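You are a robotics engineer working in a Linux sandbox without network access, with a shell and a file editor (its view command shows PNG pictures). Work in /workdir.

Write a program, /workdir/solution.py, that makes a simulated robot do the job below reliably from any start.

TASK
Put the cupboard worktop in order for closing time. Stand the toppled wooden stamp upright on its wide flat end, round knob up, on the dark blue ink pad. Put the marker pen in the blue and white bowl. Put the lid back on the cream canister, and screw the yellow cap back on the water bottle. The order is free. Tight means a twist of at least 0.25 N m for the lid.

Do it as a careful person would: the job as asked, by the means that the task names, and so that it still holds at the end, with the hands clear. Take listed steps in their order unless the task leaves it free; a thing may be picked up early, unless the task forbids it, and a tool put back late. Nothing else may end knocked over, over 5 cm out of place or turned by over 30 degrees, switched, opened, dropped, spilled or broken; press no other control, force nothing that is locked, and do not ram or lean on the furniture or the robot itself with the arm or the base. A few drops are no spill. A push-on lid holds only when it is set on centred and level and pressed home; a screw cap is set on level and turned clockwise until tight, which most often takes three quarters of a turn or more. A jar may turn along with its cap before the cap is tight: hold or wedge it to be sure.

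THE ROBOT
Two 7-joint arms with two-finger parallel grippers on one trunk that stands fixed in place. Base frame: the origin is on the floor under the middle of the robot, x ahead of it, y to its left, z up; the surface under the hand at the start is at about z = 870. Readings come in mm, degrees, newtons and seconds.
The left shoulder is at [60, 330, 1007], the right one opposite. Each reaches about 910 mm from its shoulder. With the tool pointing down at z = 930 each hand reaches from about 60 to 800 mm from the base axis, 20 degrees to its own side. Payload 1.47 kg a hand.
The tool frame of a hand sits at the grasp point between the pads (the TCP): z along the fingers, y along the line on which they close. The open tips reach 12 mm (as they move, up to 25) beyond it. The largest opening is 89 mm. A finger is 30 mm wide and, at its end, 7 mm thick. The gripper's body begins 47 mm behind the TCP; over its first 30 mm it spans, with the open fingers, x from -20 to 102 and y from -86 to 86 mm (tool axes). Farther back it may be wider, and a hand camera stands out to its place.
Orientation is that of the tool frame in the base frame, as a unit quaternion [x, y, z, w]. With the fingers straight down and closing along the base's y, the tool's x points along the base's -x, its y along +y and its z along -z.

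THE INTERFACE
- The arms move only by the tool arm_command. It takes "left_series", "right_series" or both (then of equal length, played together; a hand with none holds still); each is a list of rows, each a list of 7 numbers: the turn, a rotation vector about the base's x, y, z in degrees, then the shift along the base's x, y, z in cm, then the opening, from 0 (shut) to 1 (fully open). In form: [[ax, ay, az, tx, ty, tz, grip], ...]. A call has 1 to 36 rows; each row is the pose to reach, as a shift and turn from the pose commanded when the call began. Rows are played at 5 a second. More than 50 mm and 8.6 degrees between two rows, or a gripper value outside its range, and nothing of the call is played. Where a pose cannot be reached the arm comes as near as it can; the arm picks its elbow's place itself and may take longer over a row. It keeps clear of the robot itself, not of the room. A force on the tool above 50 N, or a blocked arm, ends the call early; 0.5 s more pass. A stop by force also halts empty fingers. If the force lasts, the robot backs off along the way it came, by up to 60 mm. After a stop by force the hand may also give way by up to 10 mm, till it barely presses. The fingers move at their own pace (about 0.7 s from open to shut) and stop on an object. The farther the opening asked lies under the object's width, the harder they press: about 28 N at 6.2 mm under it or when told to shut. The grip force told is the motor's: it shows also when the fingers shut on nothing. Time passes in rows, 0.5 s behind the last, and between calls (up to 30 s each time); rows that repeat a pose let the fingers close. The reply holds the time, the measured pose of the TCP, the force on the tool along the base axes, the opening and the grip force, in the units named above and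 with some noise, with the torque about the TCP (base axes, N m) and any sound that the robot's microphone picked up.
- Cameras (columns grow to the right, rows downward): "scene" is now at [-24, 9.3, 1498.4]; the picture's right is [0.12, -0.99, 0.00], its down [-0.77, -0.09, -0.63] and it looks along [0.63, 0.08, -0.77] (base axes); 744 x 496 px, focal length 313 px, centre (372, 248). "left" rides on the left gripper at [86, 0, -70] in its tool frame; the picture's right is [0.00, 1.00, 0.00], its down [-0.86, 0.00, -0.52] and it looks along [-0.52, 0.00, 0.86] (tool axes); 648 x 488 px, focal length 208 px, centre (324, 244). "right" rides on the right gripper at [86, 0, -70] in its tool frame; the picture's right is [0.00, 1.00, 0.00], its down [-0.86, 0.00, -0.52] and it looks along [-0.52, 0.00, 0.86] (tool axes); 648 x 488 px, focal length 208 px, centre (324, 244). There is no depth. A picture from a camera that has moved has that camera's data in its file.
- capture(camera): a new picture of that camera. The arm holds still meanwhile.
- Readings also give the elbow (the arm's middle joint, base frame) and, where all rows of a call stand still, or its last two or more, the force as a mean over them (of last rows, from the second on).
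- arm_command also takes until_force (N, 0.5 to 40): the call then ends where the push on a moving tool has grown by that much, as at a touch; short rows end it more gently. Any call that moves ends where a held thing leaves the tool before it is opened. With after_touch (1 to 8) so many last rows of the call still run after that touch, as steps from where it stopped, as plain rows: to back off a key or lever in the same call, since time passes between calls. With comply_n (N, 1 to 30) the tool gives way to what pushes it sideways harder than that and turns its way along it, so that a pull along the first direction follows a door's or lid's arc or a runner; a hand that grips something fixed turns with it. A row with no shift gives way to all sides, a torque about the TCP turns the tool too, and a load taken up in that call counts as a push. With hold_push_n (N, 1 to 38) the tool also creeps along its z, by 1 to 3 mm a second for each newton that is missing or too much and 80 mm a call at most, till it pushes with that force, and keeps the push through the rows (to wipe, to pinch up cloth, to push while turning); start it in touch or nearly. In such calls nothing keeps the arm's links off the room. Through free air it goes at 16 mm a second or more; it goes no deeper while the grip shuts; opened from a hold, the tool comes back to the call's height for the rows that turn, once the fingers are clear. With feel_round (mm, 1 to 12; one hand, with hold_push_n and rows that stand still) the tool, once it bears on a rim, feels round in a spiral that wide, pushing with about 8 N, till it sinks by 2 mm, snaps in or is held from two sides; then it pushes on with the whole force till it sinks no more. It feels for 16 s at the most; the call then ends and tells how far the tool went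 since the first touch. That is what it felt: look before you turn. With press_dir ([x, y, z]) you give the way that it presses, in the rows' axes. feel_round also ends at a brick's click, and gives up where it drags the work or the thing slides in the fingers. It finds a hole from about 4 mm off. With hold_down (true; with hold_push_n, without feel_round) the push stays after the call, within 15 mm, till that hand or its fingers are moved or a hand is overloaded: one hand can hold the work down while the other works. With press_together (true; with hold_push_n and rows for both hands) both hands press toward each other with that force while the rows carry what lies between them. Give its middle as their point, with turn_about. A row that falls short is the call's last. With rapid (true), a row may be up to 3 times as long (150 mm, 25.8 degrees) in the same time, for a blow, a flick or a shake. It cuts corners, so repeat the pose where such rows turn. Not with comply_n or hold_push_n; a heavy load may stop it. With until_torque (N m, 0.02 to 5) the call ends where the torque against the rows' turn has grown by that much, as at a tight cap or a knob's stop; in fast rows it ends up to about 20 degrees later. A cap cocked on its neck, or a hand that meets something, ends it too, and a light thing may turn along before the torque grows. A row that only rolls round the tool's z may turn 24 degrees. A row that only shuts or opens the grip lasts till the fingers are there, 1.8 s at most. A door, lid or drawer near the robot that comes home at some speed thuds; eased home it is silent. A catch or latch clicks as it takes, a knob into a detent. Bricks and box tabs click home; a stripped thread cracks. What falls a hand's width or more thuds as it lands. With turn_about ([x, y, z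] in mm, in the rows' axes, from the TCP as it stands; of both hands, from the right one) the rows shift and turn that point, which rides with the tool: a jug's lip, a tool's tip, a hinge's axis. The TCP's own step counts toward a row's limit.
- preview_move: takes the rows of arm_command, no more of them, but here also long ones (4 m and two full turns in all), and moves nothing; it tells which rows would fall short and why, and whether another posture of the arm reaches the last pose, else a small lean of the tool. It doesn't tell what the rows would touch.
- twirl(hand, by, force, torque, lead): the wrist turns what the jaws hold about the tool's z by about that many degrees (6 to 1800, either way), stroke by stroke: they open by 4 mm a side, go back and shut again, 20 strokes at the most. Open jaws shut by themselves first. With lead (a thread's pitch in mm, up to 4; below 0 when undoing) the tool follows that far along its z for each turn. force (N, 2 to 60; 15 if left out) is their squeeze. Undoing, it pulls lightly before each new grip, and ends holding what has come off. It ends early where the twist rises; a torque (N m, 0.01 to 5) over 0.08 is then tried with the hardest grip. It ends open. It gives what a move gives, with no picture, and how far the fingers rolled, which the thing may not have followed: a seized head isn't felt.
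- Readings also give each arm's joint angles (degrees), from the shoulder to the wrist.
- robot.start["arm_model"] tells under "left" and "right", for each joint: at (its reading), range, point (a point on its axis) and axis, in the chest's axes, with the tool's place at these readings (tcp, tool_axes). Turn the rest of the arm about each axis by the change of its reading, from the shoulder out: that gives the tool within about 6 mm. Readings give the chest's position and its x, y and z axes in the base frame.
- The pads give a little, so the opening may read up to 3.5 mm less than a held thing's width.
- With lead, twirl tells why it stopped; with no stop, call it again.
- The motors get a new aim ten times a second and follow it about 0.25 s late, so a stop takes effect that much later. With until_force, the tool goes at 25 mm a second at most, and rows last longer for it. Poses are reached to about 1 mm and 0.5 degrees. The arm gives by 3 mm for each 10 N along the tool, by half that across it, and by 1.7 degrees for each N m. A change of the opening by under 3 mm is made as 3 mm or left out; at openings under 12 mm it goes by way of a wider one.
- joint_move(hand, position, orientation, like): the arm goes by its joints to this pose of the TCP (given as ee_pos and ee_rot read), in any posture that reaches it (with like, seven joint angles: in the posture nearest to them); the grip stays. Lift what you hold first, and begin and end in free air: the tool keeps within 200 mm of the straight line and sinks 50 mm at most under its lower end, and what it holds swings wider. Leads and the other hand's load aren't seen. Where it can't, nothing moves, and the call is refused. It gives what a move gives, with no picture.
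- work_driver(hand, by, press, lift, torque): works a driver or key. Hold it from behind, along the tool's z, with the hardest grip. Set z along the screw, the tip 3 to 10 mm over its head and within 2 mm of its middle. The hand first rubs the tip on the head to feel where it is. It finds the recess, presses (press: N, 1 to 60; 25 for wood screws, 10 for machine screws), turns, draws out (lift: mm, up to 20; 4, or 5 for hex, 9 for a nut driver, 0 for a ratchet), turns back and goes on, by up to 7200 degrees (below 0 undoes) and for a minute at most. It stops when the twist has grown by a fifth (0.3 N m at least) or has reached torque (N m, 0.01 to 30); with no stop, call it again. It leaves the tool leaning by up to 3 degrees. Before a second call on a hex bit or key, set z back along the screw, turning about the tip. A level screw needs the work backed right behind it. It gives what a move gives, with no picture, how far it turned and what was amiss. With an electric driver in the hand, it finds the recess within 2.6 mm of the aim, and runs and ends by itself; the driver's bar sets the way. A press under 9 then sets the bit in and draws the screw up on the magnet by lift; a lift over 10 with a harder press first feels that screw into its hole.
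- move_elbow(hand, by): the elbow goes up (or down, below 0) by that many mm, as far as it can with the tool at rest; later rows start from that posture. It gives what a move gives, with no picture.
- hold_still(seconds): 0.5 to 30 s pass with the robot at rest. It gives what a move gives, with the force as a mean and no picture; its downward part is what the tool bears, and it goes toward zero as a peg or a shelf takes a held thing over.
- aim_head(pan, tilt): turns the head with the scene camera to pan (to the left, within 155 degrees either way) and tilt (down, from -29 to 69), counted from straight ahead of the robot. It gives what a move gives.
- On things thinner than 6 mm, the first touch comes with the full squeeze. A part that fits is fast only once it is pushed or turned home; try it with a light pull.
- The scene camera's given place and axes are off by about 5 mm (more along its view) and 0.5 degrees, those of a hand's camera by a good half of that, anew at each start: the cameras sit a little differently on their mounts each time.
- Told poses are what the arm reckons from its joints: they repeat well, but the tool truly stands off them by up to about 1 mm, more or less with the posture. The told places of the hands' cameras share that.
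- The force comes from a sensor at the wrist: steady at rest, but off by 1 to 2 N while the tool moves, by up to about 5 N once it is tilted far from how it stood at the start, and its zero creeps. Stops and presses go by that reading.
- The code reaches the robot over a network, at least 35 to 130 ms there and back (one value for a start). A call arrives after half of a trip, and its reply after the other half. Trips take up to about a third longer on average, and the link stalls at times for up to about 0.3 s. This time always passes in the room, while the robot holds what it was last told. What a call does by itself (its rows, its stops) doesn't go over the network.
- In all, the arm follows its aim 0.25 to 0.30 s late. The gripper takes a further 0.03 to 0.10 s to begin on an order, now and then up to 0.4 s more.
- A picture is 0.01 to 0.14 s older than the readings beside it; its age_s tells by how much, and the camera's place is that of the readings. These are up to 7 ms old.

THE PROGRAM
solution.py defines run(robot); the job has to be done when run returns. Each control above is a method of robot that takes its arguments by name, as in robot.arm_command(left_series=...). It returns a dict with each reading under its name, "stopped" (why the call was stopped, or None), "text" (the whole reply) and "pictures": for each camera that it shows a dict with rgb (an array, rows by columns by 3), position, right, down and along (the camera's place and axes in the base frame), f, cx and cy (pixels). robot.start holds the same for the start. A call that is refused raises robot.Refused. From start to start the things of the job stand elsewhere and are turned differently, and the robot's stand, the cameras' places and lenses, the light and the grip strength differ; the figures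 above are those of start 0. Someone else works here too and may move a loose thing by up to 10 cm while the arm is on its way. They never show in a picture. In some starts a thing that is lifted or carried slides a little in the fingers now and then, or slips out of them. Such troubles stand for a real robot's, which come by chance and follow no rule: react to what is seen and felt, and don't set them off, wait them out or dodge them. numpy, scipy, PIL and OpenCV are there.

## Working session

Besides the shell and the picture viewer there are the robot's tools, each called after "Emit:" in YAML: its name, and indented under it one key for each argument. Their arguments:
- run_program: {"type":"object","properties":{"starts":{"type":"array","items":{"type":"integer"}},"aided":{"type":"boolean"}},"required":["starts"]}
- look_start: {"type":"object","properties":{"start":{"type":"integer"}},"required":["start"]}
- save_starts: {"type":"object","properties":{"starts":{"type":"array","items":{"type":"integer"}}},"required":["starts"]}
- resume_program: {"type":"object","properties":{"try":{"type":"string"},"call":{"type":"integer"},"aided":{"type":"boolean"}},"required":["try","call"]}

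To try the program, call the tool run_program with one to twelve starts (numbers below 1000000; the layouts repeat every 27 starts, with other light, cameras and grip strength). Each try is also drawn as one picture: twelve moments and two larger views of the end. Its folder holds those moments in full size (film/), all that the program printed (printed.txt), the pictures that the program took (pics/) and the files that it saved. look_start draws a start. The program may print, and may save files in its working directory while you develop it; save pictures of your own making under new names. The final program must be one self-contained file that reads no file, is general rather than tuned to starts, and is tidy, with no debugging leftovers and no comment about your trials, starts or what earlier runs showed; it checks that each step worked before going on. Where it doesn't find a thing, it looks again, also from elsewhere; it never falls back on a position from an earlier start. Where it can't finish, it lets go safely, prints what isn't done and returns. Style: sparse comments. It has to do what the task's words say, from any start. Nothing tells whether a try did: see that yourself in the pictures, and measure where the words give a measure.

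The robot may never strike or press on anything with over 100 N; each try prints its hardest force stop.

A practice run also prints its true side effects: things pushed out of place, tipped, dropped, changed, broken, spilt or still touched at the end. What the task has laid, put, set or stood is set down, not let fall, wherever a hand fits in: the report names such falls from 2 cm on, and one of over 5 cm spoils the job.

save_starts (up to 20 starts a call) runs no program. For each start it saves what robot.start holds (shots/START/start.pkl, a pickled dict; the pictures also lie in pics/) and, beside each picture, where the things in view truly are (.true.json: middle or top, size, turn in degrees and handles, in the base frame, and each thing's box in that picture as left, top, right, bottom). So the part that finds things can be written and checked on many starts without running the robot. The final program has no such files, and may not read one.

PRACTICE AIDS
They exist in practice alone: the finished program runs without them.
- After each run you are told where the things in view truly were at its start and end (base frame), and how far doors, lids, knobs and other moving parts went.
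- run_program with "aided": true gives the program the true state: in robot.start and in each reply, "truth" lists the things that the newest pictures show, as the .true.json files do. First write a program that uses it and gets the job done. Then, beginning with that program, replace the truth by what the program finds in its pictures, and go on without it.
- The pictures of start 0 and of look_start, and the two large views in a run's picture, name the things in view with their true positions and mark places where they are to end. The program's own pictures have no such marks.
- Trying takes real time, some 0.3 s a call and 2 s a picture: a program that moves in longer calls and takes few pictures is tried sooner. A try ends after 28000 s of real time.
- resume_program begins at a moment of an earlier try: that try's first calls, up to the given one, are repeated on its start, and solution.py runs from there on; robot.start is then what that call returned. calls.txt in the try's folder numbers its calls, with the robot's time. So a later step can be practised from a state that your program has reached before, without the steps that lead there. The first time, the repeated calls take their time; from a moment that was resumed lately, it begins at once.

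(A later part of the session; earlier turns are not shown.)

```bash
cd /workdir; cat src/40_arm.py src/45_plan.py
```

```text
# ---------------------------------------------------------------- the robot's body

def gripper_parts(opening):
    """Convex parts of a gripper in its tool frame, as its own camera sees them."""
    half, tip = opening / 2, tip_depth(opening)
    parts = [lattice((-30, 27), (-52, 52), (-48, -66))]
    for s in (-1, 1):
        pad = lattice((-15, 15), (s * half, s * (half + 8)), [tip])
        heel = lattice((-15, 15), (s * half, s * (half + 16)), [tip - 40])
        joint = lattice((-15, 15), (s * (half + 2), s * (half + 40)), [tip - 58])
        root = lattice((-15, 15), (s * 10, s * (half / 2 + 66)), [-80])
        parts += [np.vstack(pair) for pair in ((pad, heel), (heel, joint), (joint, root))]
    return parts


def finger_corners(opening):
    half = opening / 2
    return lattice((-15, 15), (-half - 7, -half, half, half + 7), [tip_depth(opening)])


def gripper_balls(opening):
    """Balls (x, y, z, radius) in the tool frame that cover a gripper; the fingertips come first."""
    half, tip = opening / 2, tip_depth(opening)
    rows = [(x, s * (half + 3.5), tip - 5, 5) for s in (-1, 1) for x in (-10, 0, 10)]
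    for s in (-1, 1):
        rows += [(-7, s * (half + 6), tip - 19, 9), (7, s * (half + 6), tip - 19, 9),
                 (0, s * (half + 9), tip - 38, 16), (0, s * (half + 26), tip - 60, 16),
                 (0, s * (half / 2 + 48), -76, 17), (0, s * 25, -72, 26), (0, s * 17, -106, 38)]
    rows += [(86, 0, -70, 24), (62, 0, -100, 18), (0, 0, -150, 43), (0, 0, -195, 46), (0, 0, -242, 48)]
    return np.array(rows, float)


def solid_distance(solid, points):
    if solid[0] == "box":
        return np.linalg.norm(np.maximum(np.maximum(solid[1] - points, points - solid[2]), 0), axis=-1)
    out, up = np.hypot(points[..., 0], points[..., 1]), points[..., 2]
    if solid[0] == "post":
        return np.hypot(np.maximum(out - solid[1], 0), np.maximum(np.maximum(solid[2] - up, up - solid[3]), 0))
    gaps = []
    for (r0, z0), (r1, z1) in zip(solid[1][:-1], solid[1][1:]):
        t = np.clip(((out - r0) * (r1 - r0) + (up - z0) * (z1 - z0)) / ((r1 - r0) ** 2 + (z1 - z0) ** 2), 0, 1)
        gaps.append(np.hypot(out - r0 - t * (r1 - r0), up - z0 - t * (z1 - z0)))
    return np.min(gaps, 0)


def cover(name):
    """Balls that cover a thing while it is carried."""
    if name == "lid":
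        return np.c_[lathe([(40, 14)], 8), np.full(8, 19.0)]
    if name == "pen":
        return np.c_[lattice(np.linspace(-59, 59, 8), [0], [0]), np.full(8, 10.0)]
    if name == "stamp":
        return np.array([(-17, 0, 12, 19), (17, 0, 12, 19), (0, 0, 61, 16)], float)
    return np.array([(0, 0, 10, CAP_R)])


class Room:
    """What an arm has to keep clear of."""

    def __init__(self, things, wall=np.inf, balls=np.zeros((0, 4))):
        self.things, self.wall, self.balls = things, wall, balls

    def gap(self, points, radii, skip=()):
        gap = np.minimum(self.wall - points[..., 0], 740 - np.abs(points[..., 1]))
        gap = np.minimum(gap, np.hypot(points[..., 0] + 70, points[..., 1]) - 90)
        for name, pose in self.things.items():
            near = np.linalg.norm(points - pose.p, axis=-1) < 400
            if name not in skip and near.any():
                local = pose.inverse()(points[near])
                gap[near] = np.min([gap[near]] + [solid_distance(s, local) for s in KINDS[name].solids], 0)
        flat, centres = points.reshape(-1, 3), self.balls[:, :3]
        squares = (flat ** 2).sum(1)[:, None] + (centres ** 2).sum(1) - 2 * flat @ centres.T
        others = (np.sqrt(np.maximum(squares, 0)) - self.balls[:, 3]).min(1, initial=999).reshape(gap.shape)
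        return np.minimum(gap, others - 8) - radii


class Arm:
    """Kinematics of one arm, for many postures at once."""

    def __init__(self, model, chest):
        self.home, self.limits = np.array(model["at"]), np.array(model["range"])
        self.points = chest(model["point"])
        self.axes = np.array(model["axis"]) @ chest.R.T
        self.axes /= np.linalg.norm(self.axes, axis=1, keepdims=True)
        self.tool = Pose(chest(model["tcp"]),
                         Rotation.from_matrix(chest.R @ np.array(model["tool_axes"]).T).as_matrix())
        self.cross = np.array([np.cross(axis, np.eye(3)).T for axis in self.axes])

    def chain(self, q):
        angles = np.radians(q - self.home)[..., None, None]
        turns = np.eye(3) + np.sin(angles) * self.cross + (1 - np.cos(angles)) * (self.cross @ self.cross)
        R, shift, points, axes = np.eye(3), np.zeros((len(q), 3)), [], []
        for i in range(7):
            points.append(R @ self.points[i] + shift)
            R = R @ turns[:, i]
            axes.append(R @ self.axes[i])
            shift = points[-1] - R @ self.points[i]
        return R @ self.tool.p + shift, R @ self.tool.R, np.stack(points, 1), np.stack(axes, 1)

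    def step(self, q, p, R, damping=4.0):
        """The smallest change of the joints toward a pose, as the controller makes it."""
        tcp, now, points, axes = self.chain(q)
        jacobian = np.concatenate([np.cross(axes, tcp[:, None] - points), 200 * axes], 2)
        error = np.c_[p - tcp, 200 * np.radians(turn_between(now, R))]
        square = np.swapaxes(jacobian, 1, 2) @ jacobian + damping * np.eye(6)
        return np.degrees(jacobian @ np.linalg.solve(square, error[..., None]))[..., 0], np.linalg.norm(error, axis=1)

    def postures(self, p, R, rng):
        """A posture for each pose, from scattered elbow-up guesses."""
        ahead = bearing((p - self.points[0]).T) * np.sign(self.axes[0, 2])
        q = rng.uniform([-40, -30, -45, 70, -150, 10, -170], [40, 30, 45, 150, 150, 110, 170], (len(p), 7))
        q[:, 0] += ahead
        for i in range(36):
            change = self.step(q, p, R, 2000.0 if i < 20 else 4.0)[0]
            q += change * np.minimum(1, 25 / (np.abs(change).max(1, keepdims=True) + 1e-9))
            q[:, 4::2] = wrap(q[:, 4::2])
            q[:, :4] = np.clip(q[:, :4], self.limits[:4, 0], self.limits[:4, 1])
        return q

    def reach(self, p, R):
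        """How far from the shoulder the wrist has to be at the least."""
        away = p - 247 * R[..., 2] - self.points[0]
        along = np.sum(away * R[..., 2], -1)
        return np.hypot(along, np.sqrt(np.maximum(np.sum(away ** 2, -1) - along ** 2, 0)) - 76)

    @staticmethod
    def links(points, axes):
        """Centres and radii of balls that cover the arm from its shoulder to its wrist."""
        shoulder, elbow, wrist = points[:, 1], points[:, 3], points[:, 4]
        line = axes[:, 4] * np.sum((wrist - elbow) * axes[:, 4], 1, keepdims=True)
        centres = [shoulder + (elbow - shoulder) * t for t in (0.0, 0.35, 0.7, 1.0)]
        centres += [wrist - line * t for t in (0.82, 0.62, 0.42, 0.22)]
        centres += [wrist + axes[:, 5] * d for d in (-30, 30)]
        return np.stack(centres, 1), np.array([80, 75, 72, 72, 56, 52, 52, 54, 48, 48], float)

    def balls(self, q, opening):
        tcp, R, points, axes = self.chain(np.array([q], float))
        centres, radii = self.links(points, axes)
        hand = gripper_balls(opening)
        base = [(*(self.points[0] - EZ * d), 66) for d in (80, 160)]
        return np.vstack([np.c_[centres[0], radii], np.c_[Pose(tcp[0], R[0])(hand[:, :3]), hand[:, 3]], base])


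# ---------------------------------------------------------------- planning

# A route is a list of tool poses, of which the first is approached from above. A task offers routes
# by (cost, key); its fingers stand at `opening`, or at `width` on the thing, and may come at what `touch`
# names. A plan's `lead` lists the poses up to the route; given a `posture`, the third is reached by the joints.
Load = namedtuple("Load", "name grasp width source", defaults=(None,))
Task = namedtuple("Task", "options route opening width touch load", defaults=(SPAN, SPAN, (), None))
Plan = namedtuple("Plan", "cost hand key lead posture final")
HIGH = TOP + 345.0


def without(task, key):
    return task._replace(options=[option for option in task.options if option[1] != key])


def stack(routes):
    return np.array([[w.p for w in r] for r in routes]), np.array([[w.R for w in r] for r in routes])


def subdivide(places, turns, size=30.0):
    """The poses along straight legs, each with the number of its leg, for many routes of equal length."""
    yield 0, places[:, 0], turns[:, 0]
    for i in range(places.shape[1] - 1):
        shift, turn = places[:, i + 1] - places[:, i], turn_between(turns[:, i], turns[:, i + 1])
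        count = int(np.ceil(max(np.linalg.norm(shift, axis=1).max() / size,
                                np.linalg.norm(turn, axis=1).max() * 2.5 / size)))
        for t in np.arange(1, count + 1) / max(count, 1):
            yield i, places[:, i] + shift * t, spin(turn * t) @ turns[:, i]


def hand_gap(room, task, p, R):
    """The room that is left round the gripper and its load; fingertips may come nearer."""
    def placed(points):
        return p[:, None] + points[:, :3] @ np.swapaxes(R, 1, 2)
    balls = gripper_balls(task.opening)
    points = placed(balls)
    gap = np.minimum(room.gap(points, balls[:, 3], task.touch), points[..., 2] - balls[:, 3] - TOP + 3)
    gap[:, :6] += 3
    gap = gap.min(1)
    if gap.min() < 20:
        corners = placed(np.vstack([finger_corners(task.opening), finger_corners(task.width)]))
        gap = np.minimum(gap, room.gap(corners, 0, task.touch).min(1) + 1)
    if task.load:
        balls = cover(task.load.name)
        points = placed(task.load.grasp(balls[:, :3]))
        gap = np.minimum(gap, room.gap(points, balls[:, 3], (*task.touch, "bowl")).min(1) + 3)
    return gap


def body_gap(arm, room, task, q):
    tcp, R, points, axes = arm.chain(q)
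    centres, radii = arm.links(points, axes)
    links = np.minimum(room.gap(centres[:, 3:], radii[3:]), centres[:, 3:, 2] - radii[3:] - TOP - 10).min(1)
    hand = tcp[:, None] + np.array([(0, 0, -20), (0, 0, -110), (86, 0, -70), (0, 0, -210)]) @ np.swapaxes(R, 1, 2)
    own = np.concatenate([centres[:, :3], centres[:, :1] - EZ * 110], 1)
    folded = np.linalg.norm(np.concatenate([hand, centres[:, -2:]], 1)[:, :, None] - own[:, None], axis=3)
    return np.minimum(np.minimum(links - 6, folded.min((1, 2)) - 138), hand_gap(room, task, tcp, R))


def tightness(gap):
    return np.where(gap < 2, np.inf, 60 * np.exp(-np.maximum(gap, 0) / 7))


def rehearse(arm, room, task, q, routes, leaving=None):
    """Follows routes from postures q: the cost of each (infinite if it fails) and its last posture.

    Given `leaving`, the fingers keep that opening for two legs, and the start may be a tight place.
    """
    places, turns = stack(routes)
    # A leg of about half a turn might be taken either way round.
    half_turn = (np.sum(turns[:, 1:] * turns[:, :-1], (2, 3)) < -0.96).any(1)
    cost, worst, ease = np.where(half_turn, np.inf, 0.0), np.full(len(q), 99.0), np.full(len(q), 99.0)
    alive, q = np.arange(len(q)), q.copy()
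    for count, (leg, p, R) in enumerate(subdivide(places, turns)):
        moved = 0
        for _ in range(3):
            change, error = arm.step(q[alive], p[alive], R[alive])
            q[alive] += change
            moved = moved + change
        early = leaving is not None and leg < 2
        gap = body_gap(arm, room, task._replace(opening=leaving, width=leaving) if early else task, q[alive])
        margin = np.minimum(q[alive] - arm.limits[:, 0], arm.limits[:, 1] - q[alive]).min(1)
        if count == 0:
            first_gap, first_margin = gap.min(), margin.min()
        if leaving is not None and count < 3:
            gap, margin = gap + max(0, 12 - first_gap), margin + max(0, 8 - first_margin)
        worst[alive], ease[alive] = np.minimum(worst[alive], gap), np.minimum(ease[alive], margin)
        cost[alive] += (0.006 * np.abs(moved).sum(1) + 0.02 * np.maximum(np.abs(moved).max(1) - 14, 0) ** 2
                        + 1.5 * np.exp(-np.maximum(gap, 0) / 12))
        failed = (gap < 2) | (margin < 3) | (error > 1.0)
        cost[alive[failed]] = np.inf
        alive = alive[~failed]
        if not len(alive):
            break
    twisted = 0.05 * np.abs(q[:, 2]) + 0.15 * np.maximum(np.abs(q[:, 1]) - 50, 0)
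    return cost + tightness(worst) + 25 * np.exp(-np.maximum(ease, 0) / 9) + twisted, q


def swing_cost(arm, room, task, start, goals):
    """The cost of going to each posture by the joints."""
    path = start + np.linspace(0, 1, 16)[:, None, None] * (goals - start)
    gap = body_gap(arm, room, task, path.reshape(-1, 7)).reshape(16, -1).min(0)
    tcp = arm.chain(path.reshape(-1, 7))[0].reshape(16, -1, 3)
    stray = np.linalg.norm(tcp - np.linspace(tcp[0], tcp[-1], 16), axis=2).max(0)
    sink = np.minimum(tcp[0, :, 2], tcp[-1, :, 2]) - tcp[..., 2].min(0)
    cost = tightness(gap - 8) + 0.012 * np.abs(goals - start).sum(1)
    return np.where((stray < 170) & (sink < 40), cost, np.inf)


def extremes(arm, room, task, routes):
    """The least room for the hand and the longest reach on each route."""
    gap, reach = np.full(len(routes), 99.0), np.zeros(len(routes))
    for _, p, R in subdivide(*stack(routes), size=20.0):
        gap, reach = np.minimum(gap, hand_gap(room, task, p, R)), np.maximum(reach, arm.reach(p, R))
    return gap, reach


def shortlist(arm, room, task):
    """The options whose routes are in reach and leave room for the hand, the best first."""
    routes = [task.route(key) for _, key in task.options]
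    if not routes:
        return []
    cost = np.array([c for c, _ in task.options], float)
    gap, reach = extremes(arm, room, task, routes)
    rank = cost + tightness(gap) + np.where(reach > 642, np.inf, 0.25 * np.maximum(reach - 590, 0))
    return [(rank[i], cost[i], task.options[i][1], routes[i]) for i in np.argsort(rank) if np.isfinite(rank[i])]


def aloft(arm, pose, z):
    """A pose lifted to height z, and drawn in toward the shoulder as far as the reach demands."""
    spots = at_height(pose.p, max(z, pose.p[2])) - np.arange(0, 300, 10)[:, None] * heading(
        bearing(pose.p - arm.points[0]))
    return Pose(spots[np.argmax(arm.reach(spots, pose.R) <= max(610, arm.reach(*pose)))], pose.R)


def way_up(arm, room, task, q, opening):
    """The best way from posture q up into free air: its three poses, its cost and its last posture."""
    here = Pose(*(part[0] for part in arm.chain(q[None])[:2]))
    exits = [here, aloft(arm, here, here.p[2] + 70), backed(here, 60), backed(here, 130)]
    ways = [[here, out, aloft(arm, out, HIGH)] for out in exits]
    costs, finals = rehearse(arm, room, task, np.tile(q, (4, 1)), ways, opening)
    k = np.argmin(costs + [0, 8, 8, 12])
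    return ways[k], costs[k], finals[k]


def plan(hand, arm, room, task, q=None, opening=SPAN):
    """The best way from posture q to one of a task's routes, or None; without q, the best route."""
    rng = np.random.default_rng(0)
    listed, best = shortlist(arm, room, task), None
    if q is not None:
        (here, out, raised), rise, risen = way_up(arm, room, task, q, opening)
    for first in range(0, min(len(listed), 240), 24):
        batch = listed[first:first + 24]
        if best and batch[0][0] > best.cost - 15:
            break
        tries = [item for item in batch for _ in range(10)]
        ways = [way for *_, route in batch for way in [[aloft(arm, route[0], HIGH), *route]] * 10]
        places, turns = stack(ways)
        postures = arm.postures(places[:, 0], turns[:, 0], rng)
        costs, finals = rehearse(arm, room, task, postures, ways)
        costs += [item[1] for item in tries]
        fine = np.isfinite(costs)
        if q is not None and fine.any():
            costs[fine] += swing_cost(arm, room, task, risen, postures[fine])
            costs += rise / 3 + (40 if task.load else 4)
        k = np.argmin(costs)
        lead = None if q is None else [out, raised, *ways[k][:2]]
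        plans = [Plan(costs[k], hand, tries[k][2], lead, postures[k], finals[k])]
        if q is not None:
            tries, ways = list(product(batch, (0, 60, 130, 210, 300))), []
            for (*_, route), lift in tries:
                level = max(here.p[2], route[0].p[2])
                level = max(level, min(level + lift, HIGH + 40))
                ways.append([here, out, aloft(arm, out, level), aloft(arm, route[0], level), *route])
            costs, finals = rehearse(arm, room, task, np.tile(q, (len(ways), 1)), ways, opening)
            costs += [item[1] + lift * (0.02 if task.load else 0.005) for item, lift in tries]
            k = np.argmin(costs)
            plans.append(Plan(costs[k], hand, tries[k][0][2], ways[k][1:5], None, finals[k]))
        best = cheapest(plans + [best])
    return best


def cheapest(plans):
    return min((p for p in plans if p and np.isfinite(p.cost)), key=lambda p: p.cost, default=None)
```

```bash
cd /workdir; cat src/48_tasks.py src/50_worker.py
```

```text
# ---------------------------------------------------------------- routes for the steps

ROUND = range(0, 360, 15)


def pointing_down(yaw):
    return spin(EZ * yaw) @ DOWN


def pinch(point, R, openings, floor):
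    """The tool pose that gets the pads as far round `point` as the floor allows, and how far that is."""
    corners = np.vstack([finger_corners(w) for w in openings]) @ R.T
    tip = tip_depth(openings[-1])
    room = point[2] - floor + (corners[:, 2] - tip * R[2, 2]).min()
    side = np.sign(R[2, 0])
    steps = lattice(np.arange(0, 12.1, 0.5), [0], np.arange(-9, 13.1, 0.5))
    spots = steps * [-side, 0, -1] + [0, 0, tip]
    fits = (spots @ R[2] - tip * R[2, 2]) <= room
    bite = np.where(fits, np.minimum(15 - steps[:, 0], steps[:, 2]) - 0.05 * steps[:, 0], -99)
    return Pose(point - R @ spots[np.argmax(bite)], R), bite.max()


def parking(hand):
    def route(yaw):
        return [Pose(np.array([420, 420 * SIDE[hand], TOP + 400]),
                     spin(EZ * (yaw - 90 * SIDE[hand])) @ spin(EY * -22) @ DOWN)]
    return Task([(abs(yaw) / 5, yaw) for yaw in (0, -15, 15)], route)


def drawing_back(hand, R, load):
    """Takes a hand out of the way without tipping it."""
    def route(key):
        x, y, yaw = key
        return [Pose(np.array([x, y * SIDE[hand], TOP + 370]), spin(EZ * yaw) @ R)]
    keys = product((460, 400, 520), (370, 310, 430), (0, -30, 30, -60, 60))
    options = [(np.hypot(k[0] - 460, k[1] - 370) / 12 + abs(k[2]) / 10, k) for k in keys]
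    return carrying(load, options, route, 0) if load else Task(options, route)


def looking_down(spot):
    def route(key):
        yaw, height = key
        R = pointing_down(yaw)
        return [Pose(at_height(spot, HIGH + height) - 30 * R[:, 0], R)]
    return Task([(k[1] / 10, k) for k in product(ROUND[::2], (10, 60))], route)


def carrying(load, options, route, slack, touch=()):
    """A task with a load, at the end of which the fingers open by `slack`."""
    return Task(options, route, load.width + slack, load.width, touch, load)


def taking_from_above(at, name, height, width, opening):
    """Fingers straight down round a cap or a knob, their tips `height` over the thing's foot."""
    def route(yaw):
        grasp = Pose(at[name].p + EZ * (height + tip_depth(width)), pointing_down(yaw))
        return [grasp.shifted(EZ * 65), grasp]
    return Task([(0, yaw) for yaw in ROUND], route, opening, width, (name,))


def taking_cap(at):
    return taking_from_above(at, "cap", 2.5, 2 * CAP_R, 54)


def taking_lid(at):
    return taking_from_above(at, "lid", LID_CROWN + 3, 20.5, 46)


def hop(shift):
    """The steps of a shift along the top, lifted on the way by as much as its z says."""
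    return shift * EZ, shift, shift * [1, 1, 0]


def holding_bottle(at, way, shift):
    def route(key):
        turn, height = key
        hold = Pose(at["bottle"].p + EZ * height, np.c_[EZ, heading(way + turn - 90), heading(way + turn)])
        return [backed(hold, 85), hold, *(hold.shifted(step) for step in hop(shift))]
    return Task([(abs(k[0]) / 7 + abs(k[1] - 112) / 3, k) for k in product((0, -7, 7), (112, 104, 118))],
                route, SPAN, BOTTLE_WAIST, ("bottle",))


def topping(at, load, rim, aside, level):
    """Brings a cap or a lid over its vessel, to the side at first so that the camera sees past it."""
    def route(yaw):
        R = pointing_down(yaw) @ level
        seat = Pose(at[HOMES[load.name]].p + EZ * rim - R @ load.grasp.p, R)
        view = seat.shifted(EZ * 42 - aside * heading(bearing(R[:, 0])))
        return [view, seat.shifted(EZ * 12), seat.shifted(-EZ * 16)]
    return carrying(load, [(0, yaw) for yaw in ROUND], route, 15, (HOMES[load.name],))


def capping(at, load):
    return topping(at, load, BOTTLE_H, 25, np.eye(3))


def lidding(at, load):
    return topping(at, load, CANISTER_H, 60, spin(np.degrees(np.cross(load.grasp.R[:, 2], -EZ))))


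def taking(name, grasp, keys, opening, width):
    """Comes at a thing along the fingers; `grasp` gives the pose and the cost for each key."""
    def route(key):
        pose = grasp(*key)[0]
        return [backed(pose, 68), pose]
    options = [(grasp(*key)[1], key) for key in keys]
    return Task([option for option in options if np.isfinite(option[0])], route, opening, width, (name,))


def shallowness(bite):
    return np.inf if bite < 3 else 0.6 * max(10 - bite, 0) ** 2


def taking_pen(at):
    def grasp(along, pitch, roll, flip):
        pen = at["pen"]
        R = pen.R @ spin(EX * roll) @ spin(EY * pitch) @ pointing_down(flip)
        pose, bite = pinch(pen(EX * along), R, (36, 2 * PEN_R), pen.p[2] - PEN_R + 2)
        return pose, abs(along) / 5 + abs(pitch) / 4 + abs(roll) + shallowness(bite + 1.5)
    return taking("pen", grasp, product((0, -22, 22, -44, 44), (0, -15, 15, -30, 30), (0, -7, 7), (0, 180)), 36, 17)


def pen_rest(slope):
    """Where the middle of a sloping pen lies lowest in the bowl: its distance off the axis and its height."""
    line = np.linspace(PEN_R - PEN_HALF, PEN_HALF - PEN_R, 40)[:, None] * spin(EY * -slope)[:, 0]
    spots = lattice(np.arange(0, 34.0), [0], np.arange(45, 85.0))
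    clear = solid_distance(("shell", BOWL_INSIDE), spots[:, None] + line).min(1) > PEN_R
    return min(spots[clear], key=lambda spot: spot[2] + 0.1 * spot[0])


def dropping_off_pen(at, load):
    rests = {slope: pen_rest(slope) for slope in (8, 20, 30)}
    unrolled = spin(EX * np.degrees(np.arctan2(-load.grasp.R[2, 1], -load.grasp.R[2, 2])))
    tool = Pose(np.zeros(3), unrolled) @ load.grasp.inverse()

    def route(key):
        way, slope, end, roll = key
        frame = Pose(at["bowl"].p, spin(EZ * way))
        pen = frame @ Pose(rests[slope] + EZ * 3, spin(EY * -slope) @ spin(EX * roll) @ spin(EZ * end))
        release = pen @ tool
        return [release.shifted(EZ * 62), release, backed(release, 45).shifted(EZ * 15)]
    keys = product(ROUND, rests, (0, 180), (0, -20, 20, -40, 40))
    return carrying(load, [(abs(k[1] - 20) / 3 + abs(k[3]) / 6, k) for k in keys], route, 17)


def taking_knob(at):
    """A hold on the stamp's knob; if it lies, the fingers lean toward the foot, so as to end up above the top."""
    stamp = at["stamp"]

    def from_above(tilt, yaw):
        R = pointing_down(yaw) @ spin(EY * tilt)
        return Pose(stamp(KNOB) - R[:, 2] * (tip_depth(31) - 14), R), tilt / 3

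    def across(tilt, roll, flip):
        R = spin(EZ * bearing(stamp.R[:, 2])) @ spin(EX * roll) @ spin(EY * tilt) @ pointing_down(flip)
        pose, bite = pinch(stamp(KNOB - EZ * 2), R, (48, 31), stamp(KNOB)[2] - 13)
        return pose, 6 + abs(tilt - 35) / 3 + abs(roll) / 3 + shallowness(bite)
    if stamp.lean < 30:
        return taking("stamp", from_above, product((0, 25), ROUND), 48, 31)
    return taking("stamp", across, product((10, 18, 26, 34, 42, 50), (0, -8, 8), (0, 180)), 48, 31)


def taking_foot(at):
    """A hold on both ends of the lying stamp's foot, with the fingertips short of its sole."""
    stamp = at["stamp"]

    def grasp(tilt, clearance, flip):
        frame = Pose(stamp.p, spin(EZ * bearing(stamp.R[:, 2])))
        R = spin(EY * tilt) @ pointing_down(flip)
        sine, cosine = np.sin(np.radians(tilt)), np.cos(np.radians(tilt))
        tips = np.array([3 + 15 * cosine, 0, clearance - 16 + 15 * sine])
        bite = 16 - tips[2] - (tips[0] - 11) * sine / cosine
        return frame @ Pose(tips - R[:, 2] * tip_depth(62), R), abs(tilt - 35) / 3 + shallowness(bite)
    flat = abs(stamp.R[2, 1]) > 0.9
    return taking("stamp", grasp, product((14, 20, 26, 33, 40, 47), (4, 10, 15.5), (0, 180) if flat else ()), 77, 62)


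def standing_stamp(at, load):
    def route(yaw):
        release = at["pad"] @ Pose(EZ * PAD_H, spin(EZ * yaw)) @ load.grasp.inverse()
        return [release.shifted(EZ * 40), release, backed(release, 60)]
    options = [(8 * abs(np.sin(np.radians(yaw))), yaw) for yaw in range(0, 360, 10)]
    return carrying(load, options, route, 17, ("pad",))


def putting_back(load):
    """Sets a thing down the way it lay, at or near the place that it came from."""
    def route(key):
        ahead, inward, yaw = key
        spot = load.source.p + [ahead, -inward * np.sign(load.source.p[1]), 0]
        release = Pose(spot, spin(EZ * yaw) @ load.source.R)
        return [release.shifted(EZ * 55), release.shifted(EZ * 10), backed(release, 60)]
    keys = product((0, 40, 80, 130), (0, 40, 80, 130), (0, -30, 30))
    return carrying(load, [(np.hypot(*k[:2]) / 4 + abs(k[2]) / 5, k) for k in keys], route, 17)
# ---------------------------------------------------------------- moving and looking

WORKTOP = (190, 880, -520, 460)
SPHERE = np.vstack([lathe([(0.7, -0.7), (1, 0), (0.7, 0.7)], 8), EZ, -EZ])
FINDING_ORDER = ("canister", "bowl", "lid", "pad", "roll", "spray", "cap", "bottle", "stamp", "pen")


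def around(p, reach):
    return p[0] - reach, p[0] + reach, p[1] - reach, p[1] + reach


def differs(name, a, b, by):
    points = np.vstack([cue.points for cue in KINDS[name].cues if cue.sign > 0])
    if KINDS[name].symmetry != 360:
        points = points[:1] * 0
    return np.linalg.norm(a(points) - b(points), axis=1).max() > by


class Worker:
    """The robot, and what it knows of the worktop."""

    def __init__(self, robot):
        self.robot, self.state = robot, dict(robot.start)
        chest = Pose(np.array(self.state["chest position"]), np.array(self.state["chest axes"]).T)
        self.arms = {hand: Arm(self.state["arm_model"][hand], chest) for hand in HANDS}
        self.mounts = {camera: np.zeros(6) for camera in ("scene", *HANDS)}
        self.seats = {hand: self.tool(hand).inverse()(self.state["pictures"][hand]["position"]) for hand in HANDS}
        self.aims = {hand: self.tool(hand) for hand in HANDS}
        self.grips = dict.fromkeys(HANDS, SPAN)
        self.at, self.loads = {}, {}
        self.placed, self.parked, self.calibrated = set(), set(), set()
        self.wall, self.sounds, self.bottle_lift = np.inf, "", 0.0

    def call(self, control, **arguments):
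        try:
            reply = getattr(self.robot, control)(**arguments)
        except self.robot.Refused as refusal:
            raise Trouble(f"{control} was refused: {refusal}")
        self.state.update(reply)
        self.sounds += reply.get("heard", "") + " "
        return reply

    def tool(self, hand):
        return Pose(np.array(self.state[hand + "_ee_pos"], float),
                    Rotation.from_quat(self.state[hand + "_ee_rot"]).as_matrix())

    def joints(self, hand):
        return np.array(self.state[hand + "_joint angles"], float)

    def opening(self, hand):
        return self.state[hand + "_opening"]

    def held(self, hand):
        return self.tool(hand) @ self.loads[hand].grasp

    def play(self, hand, steps, **guards):
        grip = float(np.clip(self.grips[hand] / SPAN, 0, 1))
        rows = [[*map(float, turn), *map(float, shift / 10), grip] for turn, shift in steps]
        reply = self.call("arm_command", **{hand + "_series": rows}, **guards)
        aim = Pose(self.aims[hand].p + steps[-1][1], spin(steps[-1][0]) @ self.aims[hand].R)
        short = any("out of reach" in key for key in reply) or not aim.near(self.tool(hand), 8, 3)
        lost = short or reply["stopped"] or "hold_push_n" in guards
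        self.aims[hand] = self.tool(hand) if lost else aim
        self.check_load(hand)
        return reply

    def stand(self, hand, rows, **guards):
        return self.play(hand, [(0 * EZ, 0 * EZ)] * rows, **guards)

    def move(self, hand, goal, pace=40.0, feel=None):
        """Moves the tool straight to a pose, `pace` mm a row; with `feel` (N), tells whether a touch ended it."""
        self.parked.discard(hand)
        for _ in range(3):
            shift, turn = goal.p - self.aims[hand].p, turn_between(self.aims[hand].R, goal.R)
            size = max(np.linalg.norm(shift) / pace, np.linalg.norm(turn) / min(8, pace / 2))
            if size < 0.01:
                return False
            count = int(size) + 1
            steps = [(turn * t, shift * t) for t in np.minimum(np.arange(1, count + 2) / count, 1)[:36]]
            stopped = self.play(hand, steps, **({"until_force": feel} if feel else {}))["stopped"]
            if stopped and not feel:
                raise Trouble(f"the {hand} hand was stopped: {stopped}")
            if stopped or (count <= 36 and goal.near(self.tool(hand), 8, 3)):
                return bool(stopped)
        raise Trouble(f"the {hand} hand fell short of its goal")

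    def settle(self, hand, goal):
        for _ in range(3):
            if goal.near(self.tool(hand), 0.8, 0.6):
                break
            self.aims[hand] = self.tool(hand)
            self.move(hand, goal, 15)

    def spread(self, hand, opening):
        self.grips[hand] = opening
        self.stand(hand, 2)

    def check_load(self, hand):
        load = self.loads.get(hand)
        if load and self.opening(hand) < load.width / 2:
            del self.loads[hand]
            raise Trouble(f"the {load.name} slipped out of the fingers")

    def room(self, hand, skip=(), other=None):
        other = self.joints(OTHER[hand]) if other is None else other
        things = {name: pose for name, pose in self.at.items() if name not in skip}
        balls = self.arms[OTHER[hand]].balls(other, SPAN)
        balls[:4, 3] += 50  # The controller keeps this far from the other upper arm.
        return Room(things, self.wall, balls)

    def plan(self, hand, task):
        return plan(hand, self.arms[hand], self.room(hand), task, self.joints(hand), self.opening(hand))

    def set_out(self, way, opening):
        """Follows a plan up to the pose over its route; False if the controller knows no such way."""
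        hand, (out, raised, entry, _) = way.hand, way.lead
        pace = 28 if hand in self.loads else 42
        for pose in (out, raised):
            if np.linalg.norm(pose.p - self.tool(hand).p) > 8:
                self.move(hand, pose, pace)
        if hand not in self.loads:
            self.grips[hand] = opening
        if way.posture is None:
            self.move(hand, entry, pace)
            return True
        try:
            stopped = self.call("joint_move", hand=hand, position=entry.p.tolist(), like=way.posture.tolist(),
                                orientation=Rotation.from_matrix(entry.R).as_quat().tolist())["stopped"]
        except Trouble:
            return False
        self.parked.discard(hand)
        self.aims[hand] = self.tool(hand) if stopped else entry
        self.stand(hand, 1)
        if stopped:
            raise Trouble(f"the {hand} arm was stopped: {stopped}")
        return True

    def go(self, hand, task):
        """Goes to the start of one of the task's routes and returns that route, or None if there is no way."""
        for _ in range(3):
            way = self.plan(hand, task)
            if way is None:
                break
            if self.set_out(way, task.opening):
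                self.move(hand, way.lead[-1], 28)
                return task.route(way.key)
            task = without(task, way.key)
        return None

    def park(self, hand):
        if hand in self.parked:
            return
        load = self.loads.get(hand)
        if load or not self.go(hand, parking(hand)):
            if not self.go(hand, drawing_back(hand, self.tool(hand).R, load)):
                raise Trouble(f"the {hand} arm has no free way back")
            if not load:
                self.go(hand, parking(hand))
        self.parked.add(hand)

    def view(self, camera, picture, floor=0.0):
        """A picture without what the arms cover of things that are higher than `floor`."""
        parts = []
        for hand in HANDS:
            if hand == camera:
                picture = {**picture, "position": self.tool(hand)(self.seats[hand])}
                parts += [self.tool(hand)(part) for part in gripper_parts(self.opening(hand))]
            else:
                balls = self.arms[hand].balls(self.joints(hand), self.opening(hand))
                parts += [ball[:3] + ball[3] * SPHERE for ball in balls if ball[2] + ball[3] > floor]
        view = View(camera, picture, self.mounts[camera])
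        if camera in HANDS and camera not in self.calibrated and self.opening(camera) > SPAN - 0.6:
            self.calibrate(camera, view)
        return view.hiding(parts)

    def calibrate(self, hand, view):
        """Finds how a hand's camera sits on its mount from where it sees the open fingers."""
        if fit({"fingers": self.tool(hand)}, [view], [0] * 6, [hand], (12, 6, 3, 1.5))[1]["fingers"] > 0.45:
            self.calibrated.add(hand)
        else:
            view.mount[:] = 0

    def look(self, camera, floor=0.0):
        return self.view(camera, self.call("capture", camera=camera)["pictures"][camera], floor)

    def past_loads(self, view):
        return view.hiding([self.held(hand)(np.vstack([o.points for o in KINDS[load.name].outlines]))
                            for hand, load in self.loads.items() if load.name != "bottle"])

    def find(self, name, views, area=WORKTOP, least=0.5):
        others = Room({n: pose for n, pose in self.at.items() if n != name and not self.together(n, name)})
        poses = search(name, views, area, TOP, others)
        if name in ("stamp", "cap", "pen") and "pad" in self.at:
            poses += [pose for pose in search(name, views, around(self.at["pad"].p, 80), TOP + PAD_H, others)
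                      if np.all(np.abs(self.at["pad"].inverse()(pose(EZ * 15))[:2]) < (50, 35))]
        if name == "lid" and name in self.placed:
            poses += search(name, views, area, TOP + LID_SEAT, others)
        best, most = None, 0.0
        for pose in poses:
            fitted, quality = fit({name: pose}, views)
            value = score(name, fitted[name], views)[0]
            if value > least and value * (0.5 + quality[name]) > most:
                best, most = fitted[name], value * (0.5 + quality[name])
        return best

    def together(self, a, b):
        return any({a, b} == {name, HOMES[name]} for name in self.placed)

    def loose(self):
        """The things that can be looked for; of two that are put together, one leads."""
        led = {"cap": "cap", "lid": "canister", "pen": "pen", "stamp": "stamp"}
        skip = [led[name] for name in self.placed] + [load.name for load in self.loads.values()]
        return [name for name in FINDING_ORDER if name not in skip]

    def note(self, name, pose):
        for other in self.at:
            if self.together(name, other):
                self.at[other] = self.at[other].shifted((pose.p - self.at[name].p) * [1, 1, 0])
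        self.at[name] = pose

    def survey(self, views, names=None):
        """Finds things anew, and returns those that these views do not show."""
        missing = []
        for name in names or self.loose():
            pose = self.find(name, views)
            if pose:
                self.note(name, pose)
            else:
                missing.append(name)
        backs = {"bowl": BOWL_R, "spray": 40, "lid": LID_R, "bottle": BOTTLE_R, "canister": CANISTER_R}
        self.wall = max([self.at[n].p[0] + size for n, size in backs.items() if n in self.at] + [740])
        return missing

    def refresh(self, views):
        """Follows up things that have left their places, and tells whether there were any."""
        changed = False
        for name in self.loose():
            value, seen = score(name, self.at[name], views) if name in self.at else (0, 0)
            if seen and value < 0.3:
                found = self.find(name, views, around(self.at[name].p, 140), 0.6)
                if found and differs(name, self.at[name], found, 12):
                    self.note(name, found)
                    changed = True
        return changed

    def locate(self, name, views, least=0.4):
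        """Measures where a thing is from close by."""
        for pose in (self.at[name], None):
            pose = pose or self.find(name, views, around(self.at[name].p, 140), 0.4)
            if pose:
                poses, quality = fit({name: pose}, views, (30, 30, 0, 0, 0, 30))
                value, seen = score(name, poses[name], views)
                if quality[name] * (0.6 + (value if seen else 0.25)) > least:
                    self.at[name] = poses[name]
                    return
        raise Trouble(f"the {name} is not where it was")

    def measure_load(self, hand, view):
        """Measures how the held thing sits in the fingers; a pen or a stamp is first taken to have stayed put."""
        load, tool = self.loads[hand], self.tool(hand)
        tries = {"cap": [((6, 6, 2, 0, 0, 0), 0.3)], "lid": [((6, 6, 1.5, 6, 6, 0), 0.3)]}.get(
            load.name, [((1.5, 1.5, 1.5, 1, 1, 1), 0.45), ((6, 6, 6, 12, 12, 12), 0.25)])
        for slack, least in tries:
            poses, quality = fit({load.name: tool @ load.grasp}, [view], slack, reaches=(2 * slack[0], 5, 3, 1.5))
            if quality[load.name] > least:
                self.loads[hand] = load._replace(grasp=tool.inverse() @ poses[load.name])
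                return
        raise Trouble(f"the {load.name} does not sit in the fingers as it should")

    def look_down(self, spots):
        """Pictures from over each spot and over its mirror image."""
        views = []
        for hand in HANDS:
            for x, y in spots:
                if self.go(hand, looking_down((x, y * SIDE[hand]))):
                    views.append(self.look(hand))
            self.park(hand)
        return views

    def overview(self):
        for hand in HANDS:
            self.park(hand)
        return [self.look(camera) for camera in self.mounts]

    def take_stock(self, first=False):
        """Looks over the whole worktop, and again from other places while something is missing."""
        views = self.overview()
        if first:
            self.survey(views)
        views += self.look_down([(450, 150)])
        if first:
            self.survey(views)
            marks = {n: self.at[n] for n in ("canister", "lid", "pad", "cap", "bottle") if n in self.at}
            fit(marks, views, cameras=["scene"], reaches=(14, 8, 4, 3))
        missing = self.survey(views)
        for spots in ([(545, 170), (330, 110)], [(545, 360), (340, 330)]):
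            if set(missing) - {"roll"}:
                views = self.look_down(spots)
                missing = self.survey(views, missing) if views else missing

    def get_ready(self):
        self.survey([self.view(*item) for item in self.robot.start["pictures"].items()])
        self.call("aim_head", pan=0, tilt=48)
        self.take_stock(first=True)
```

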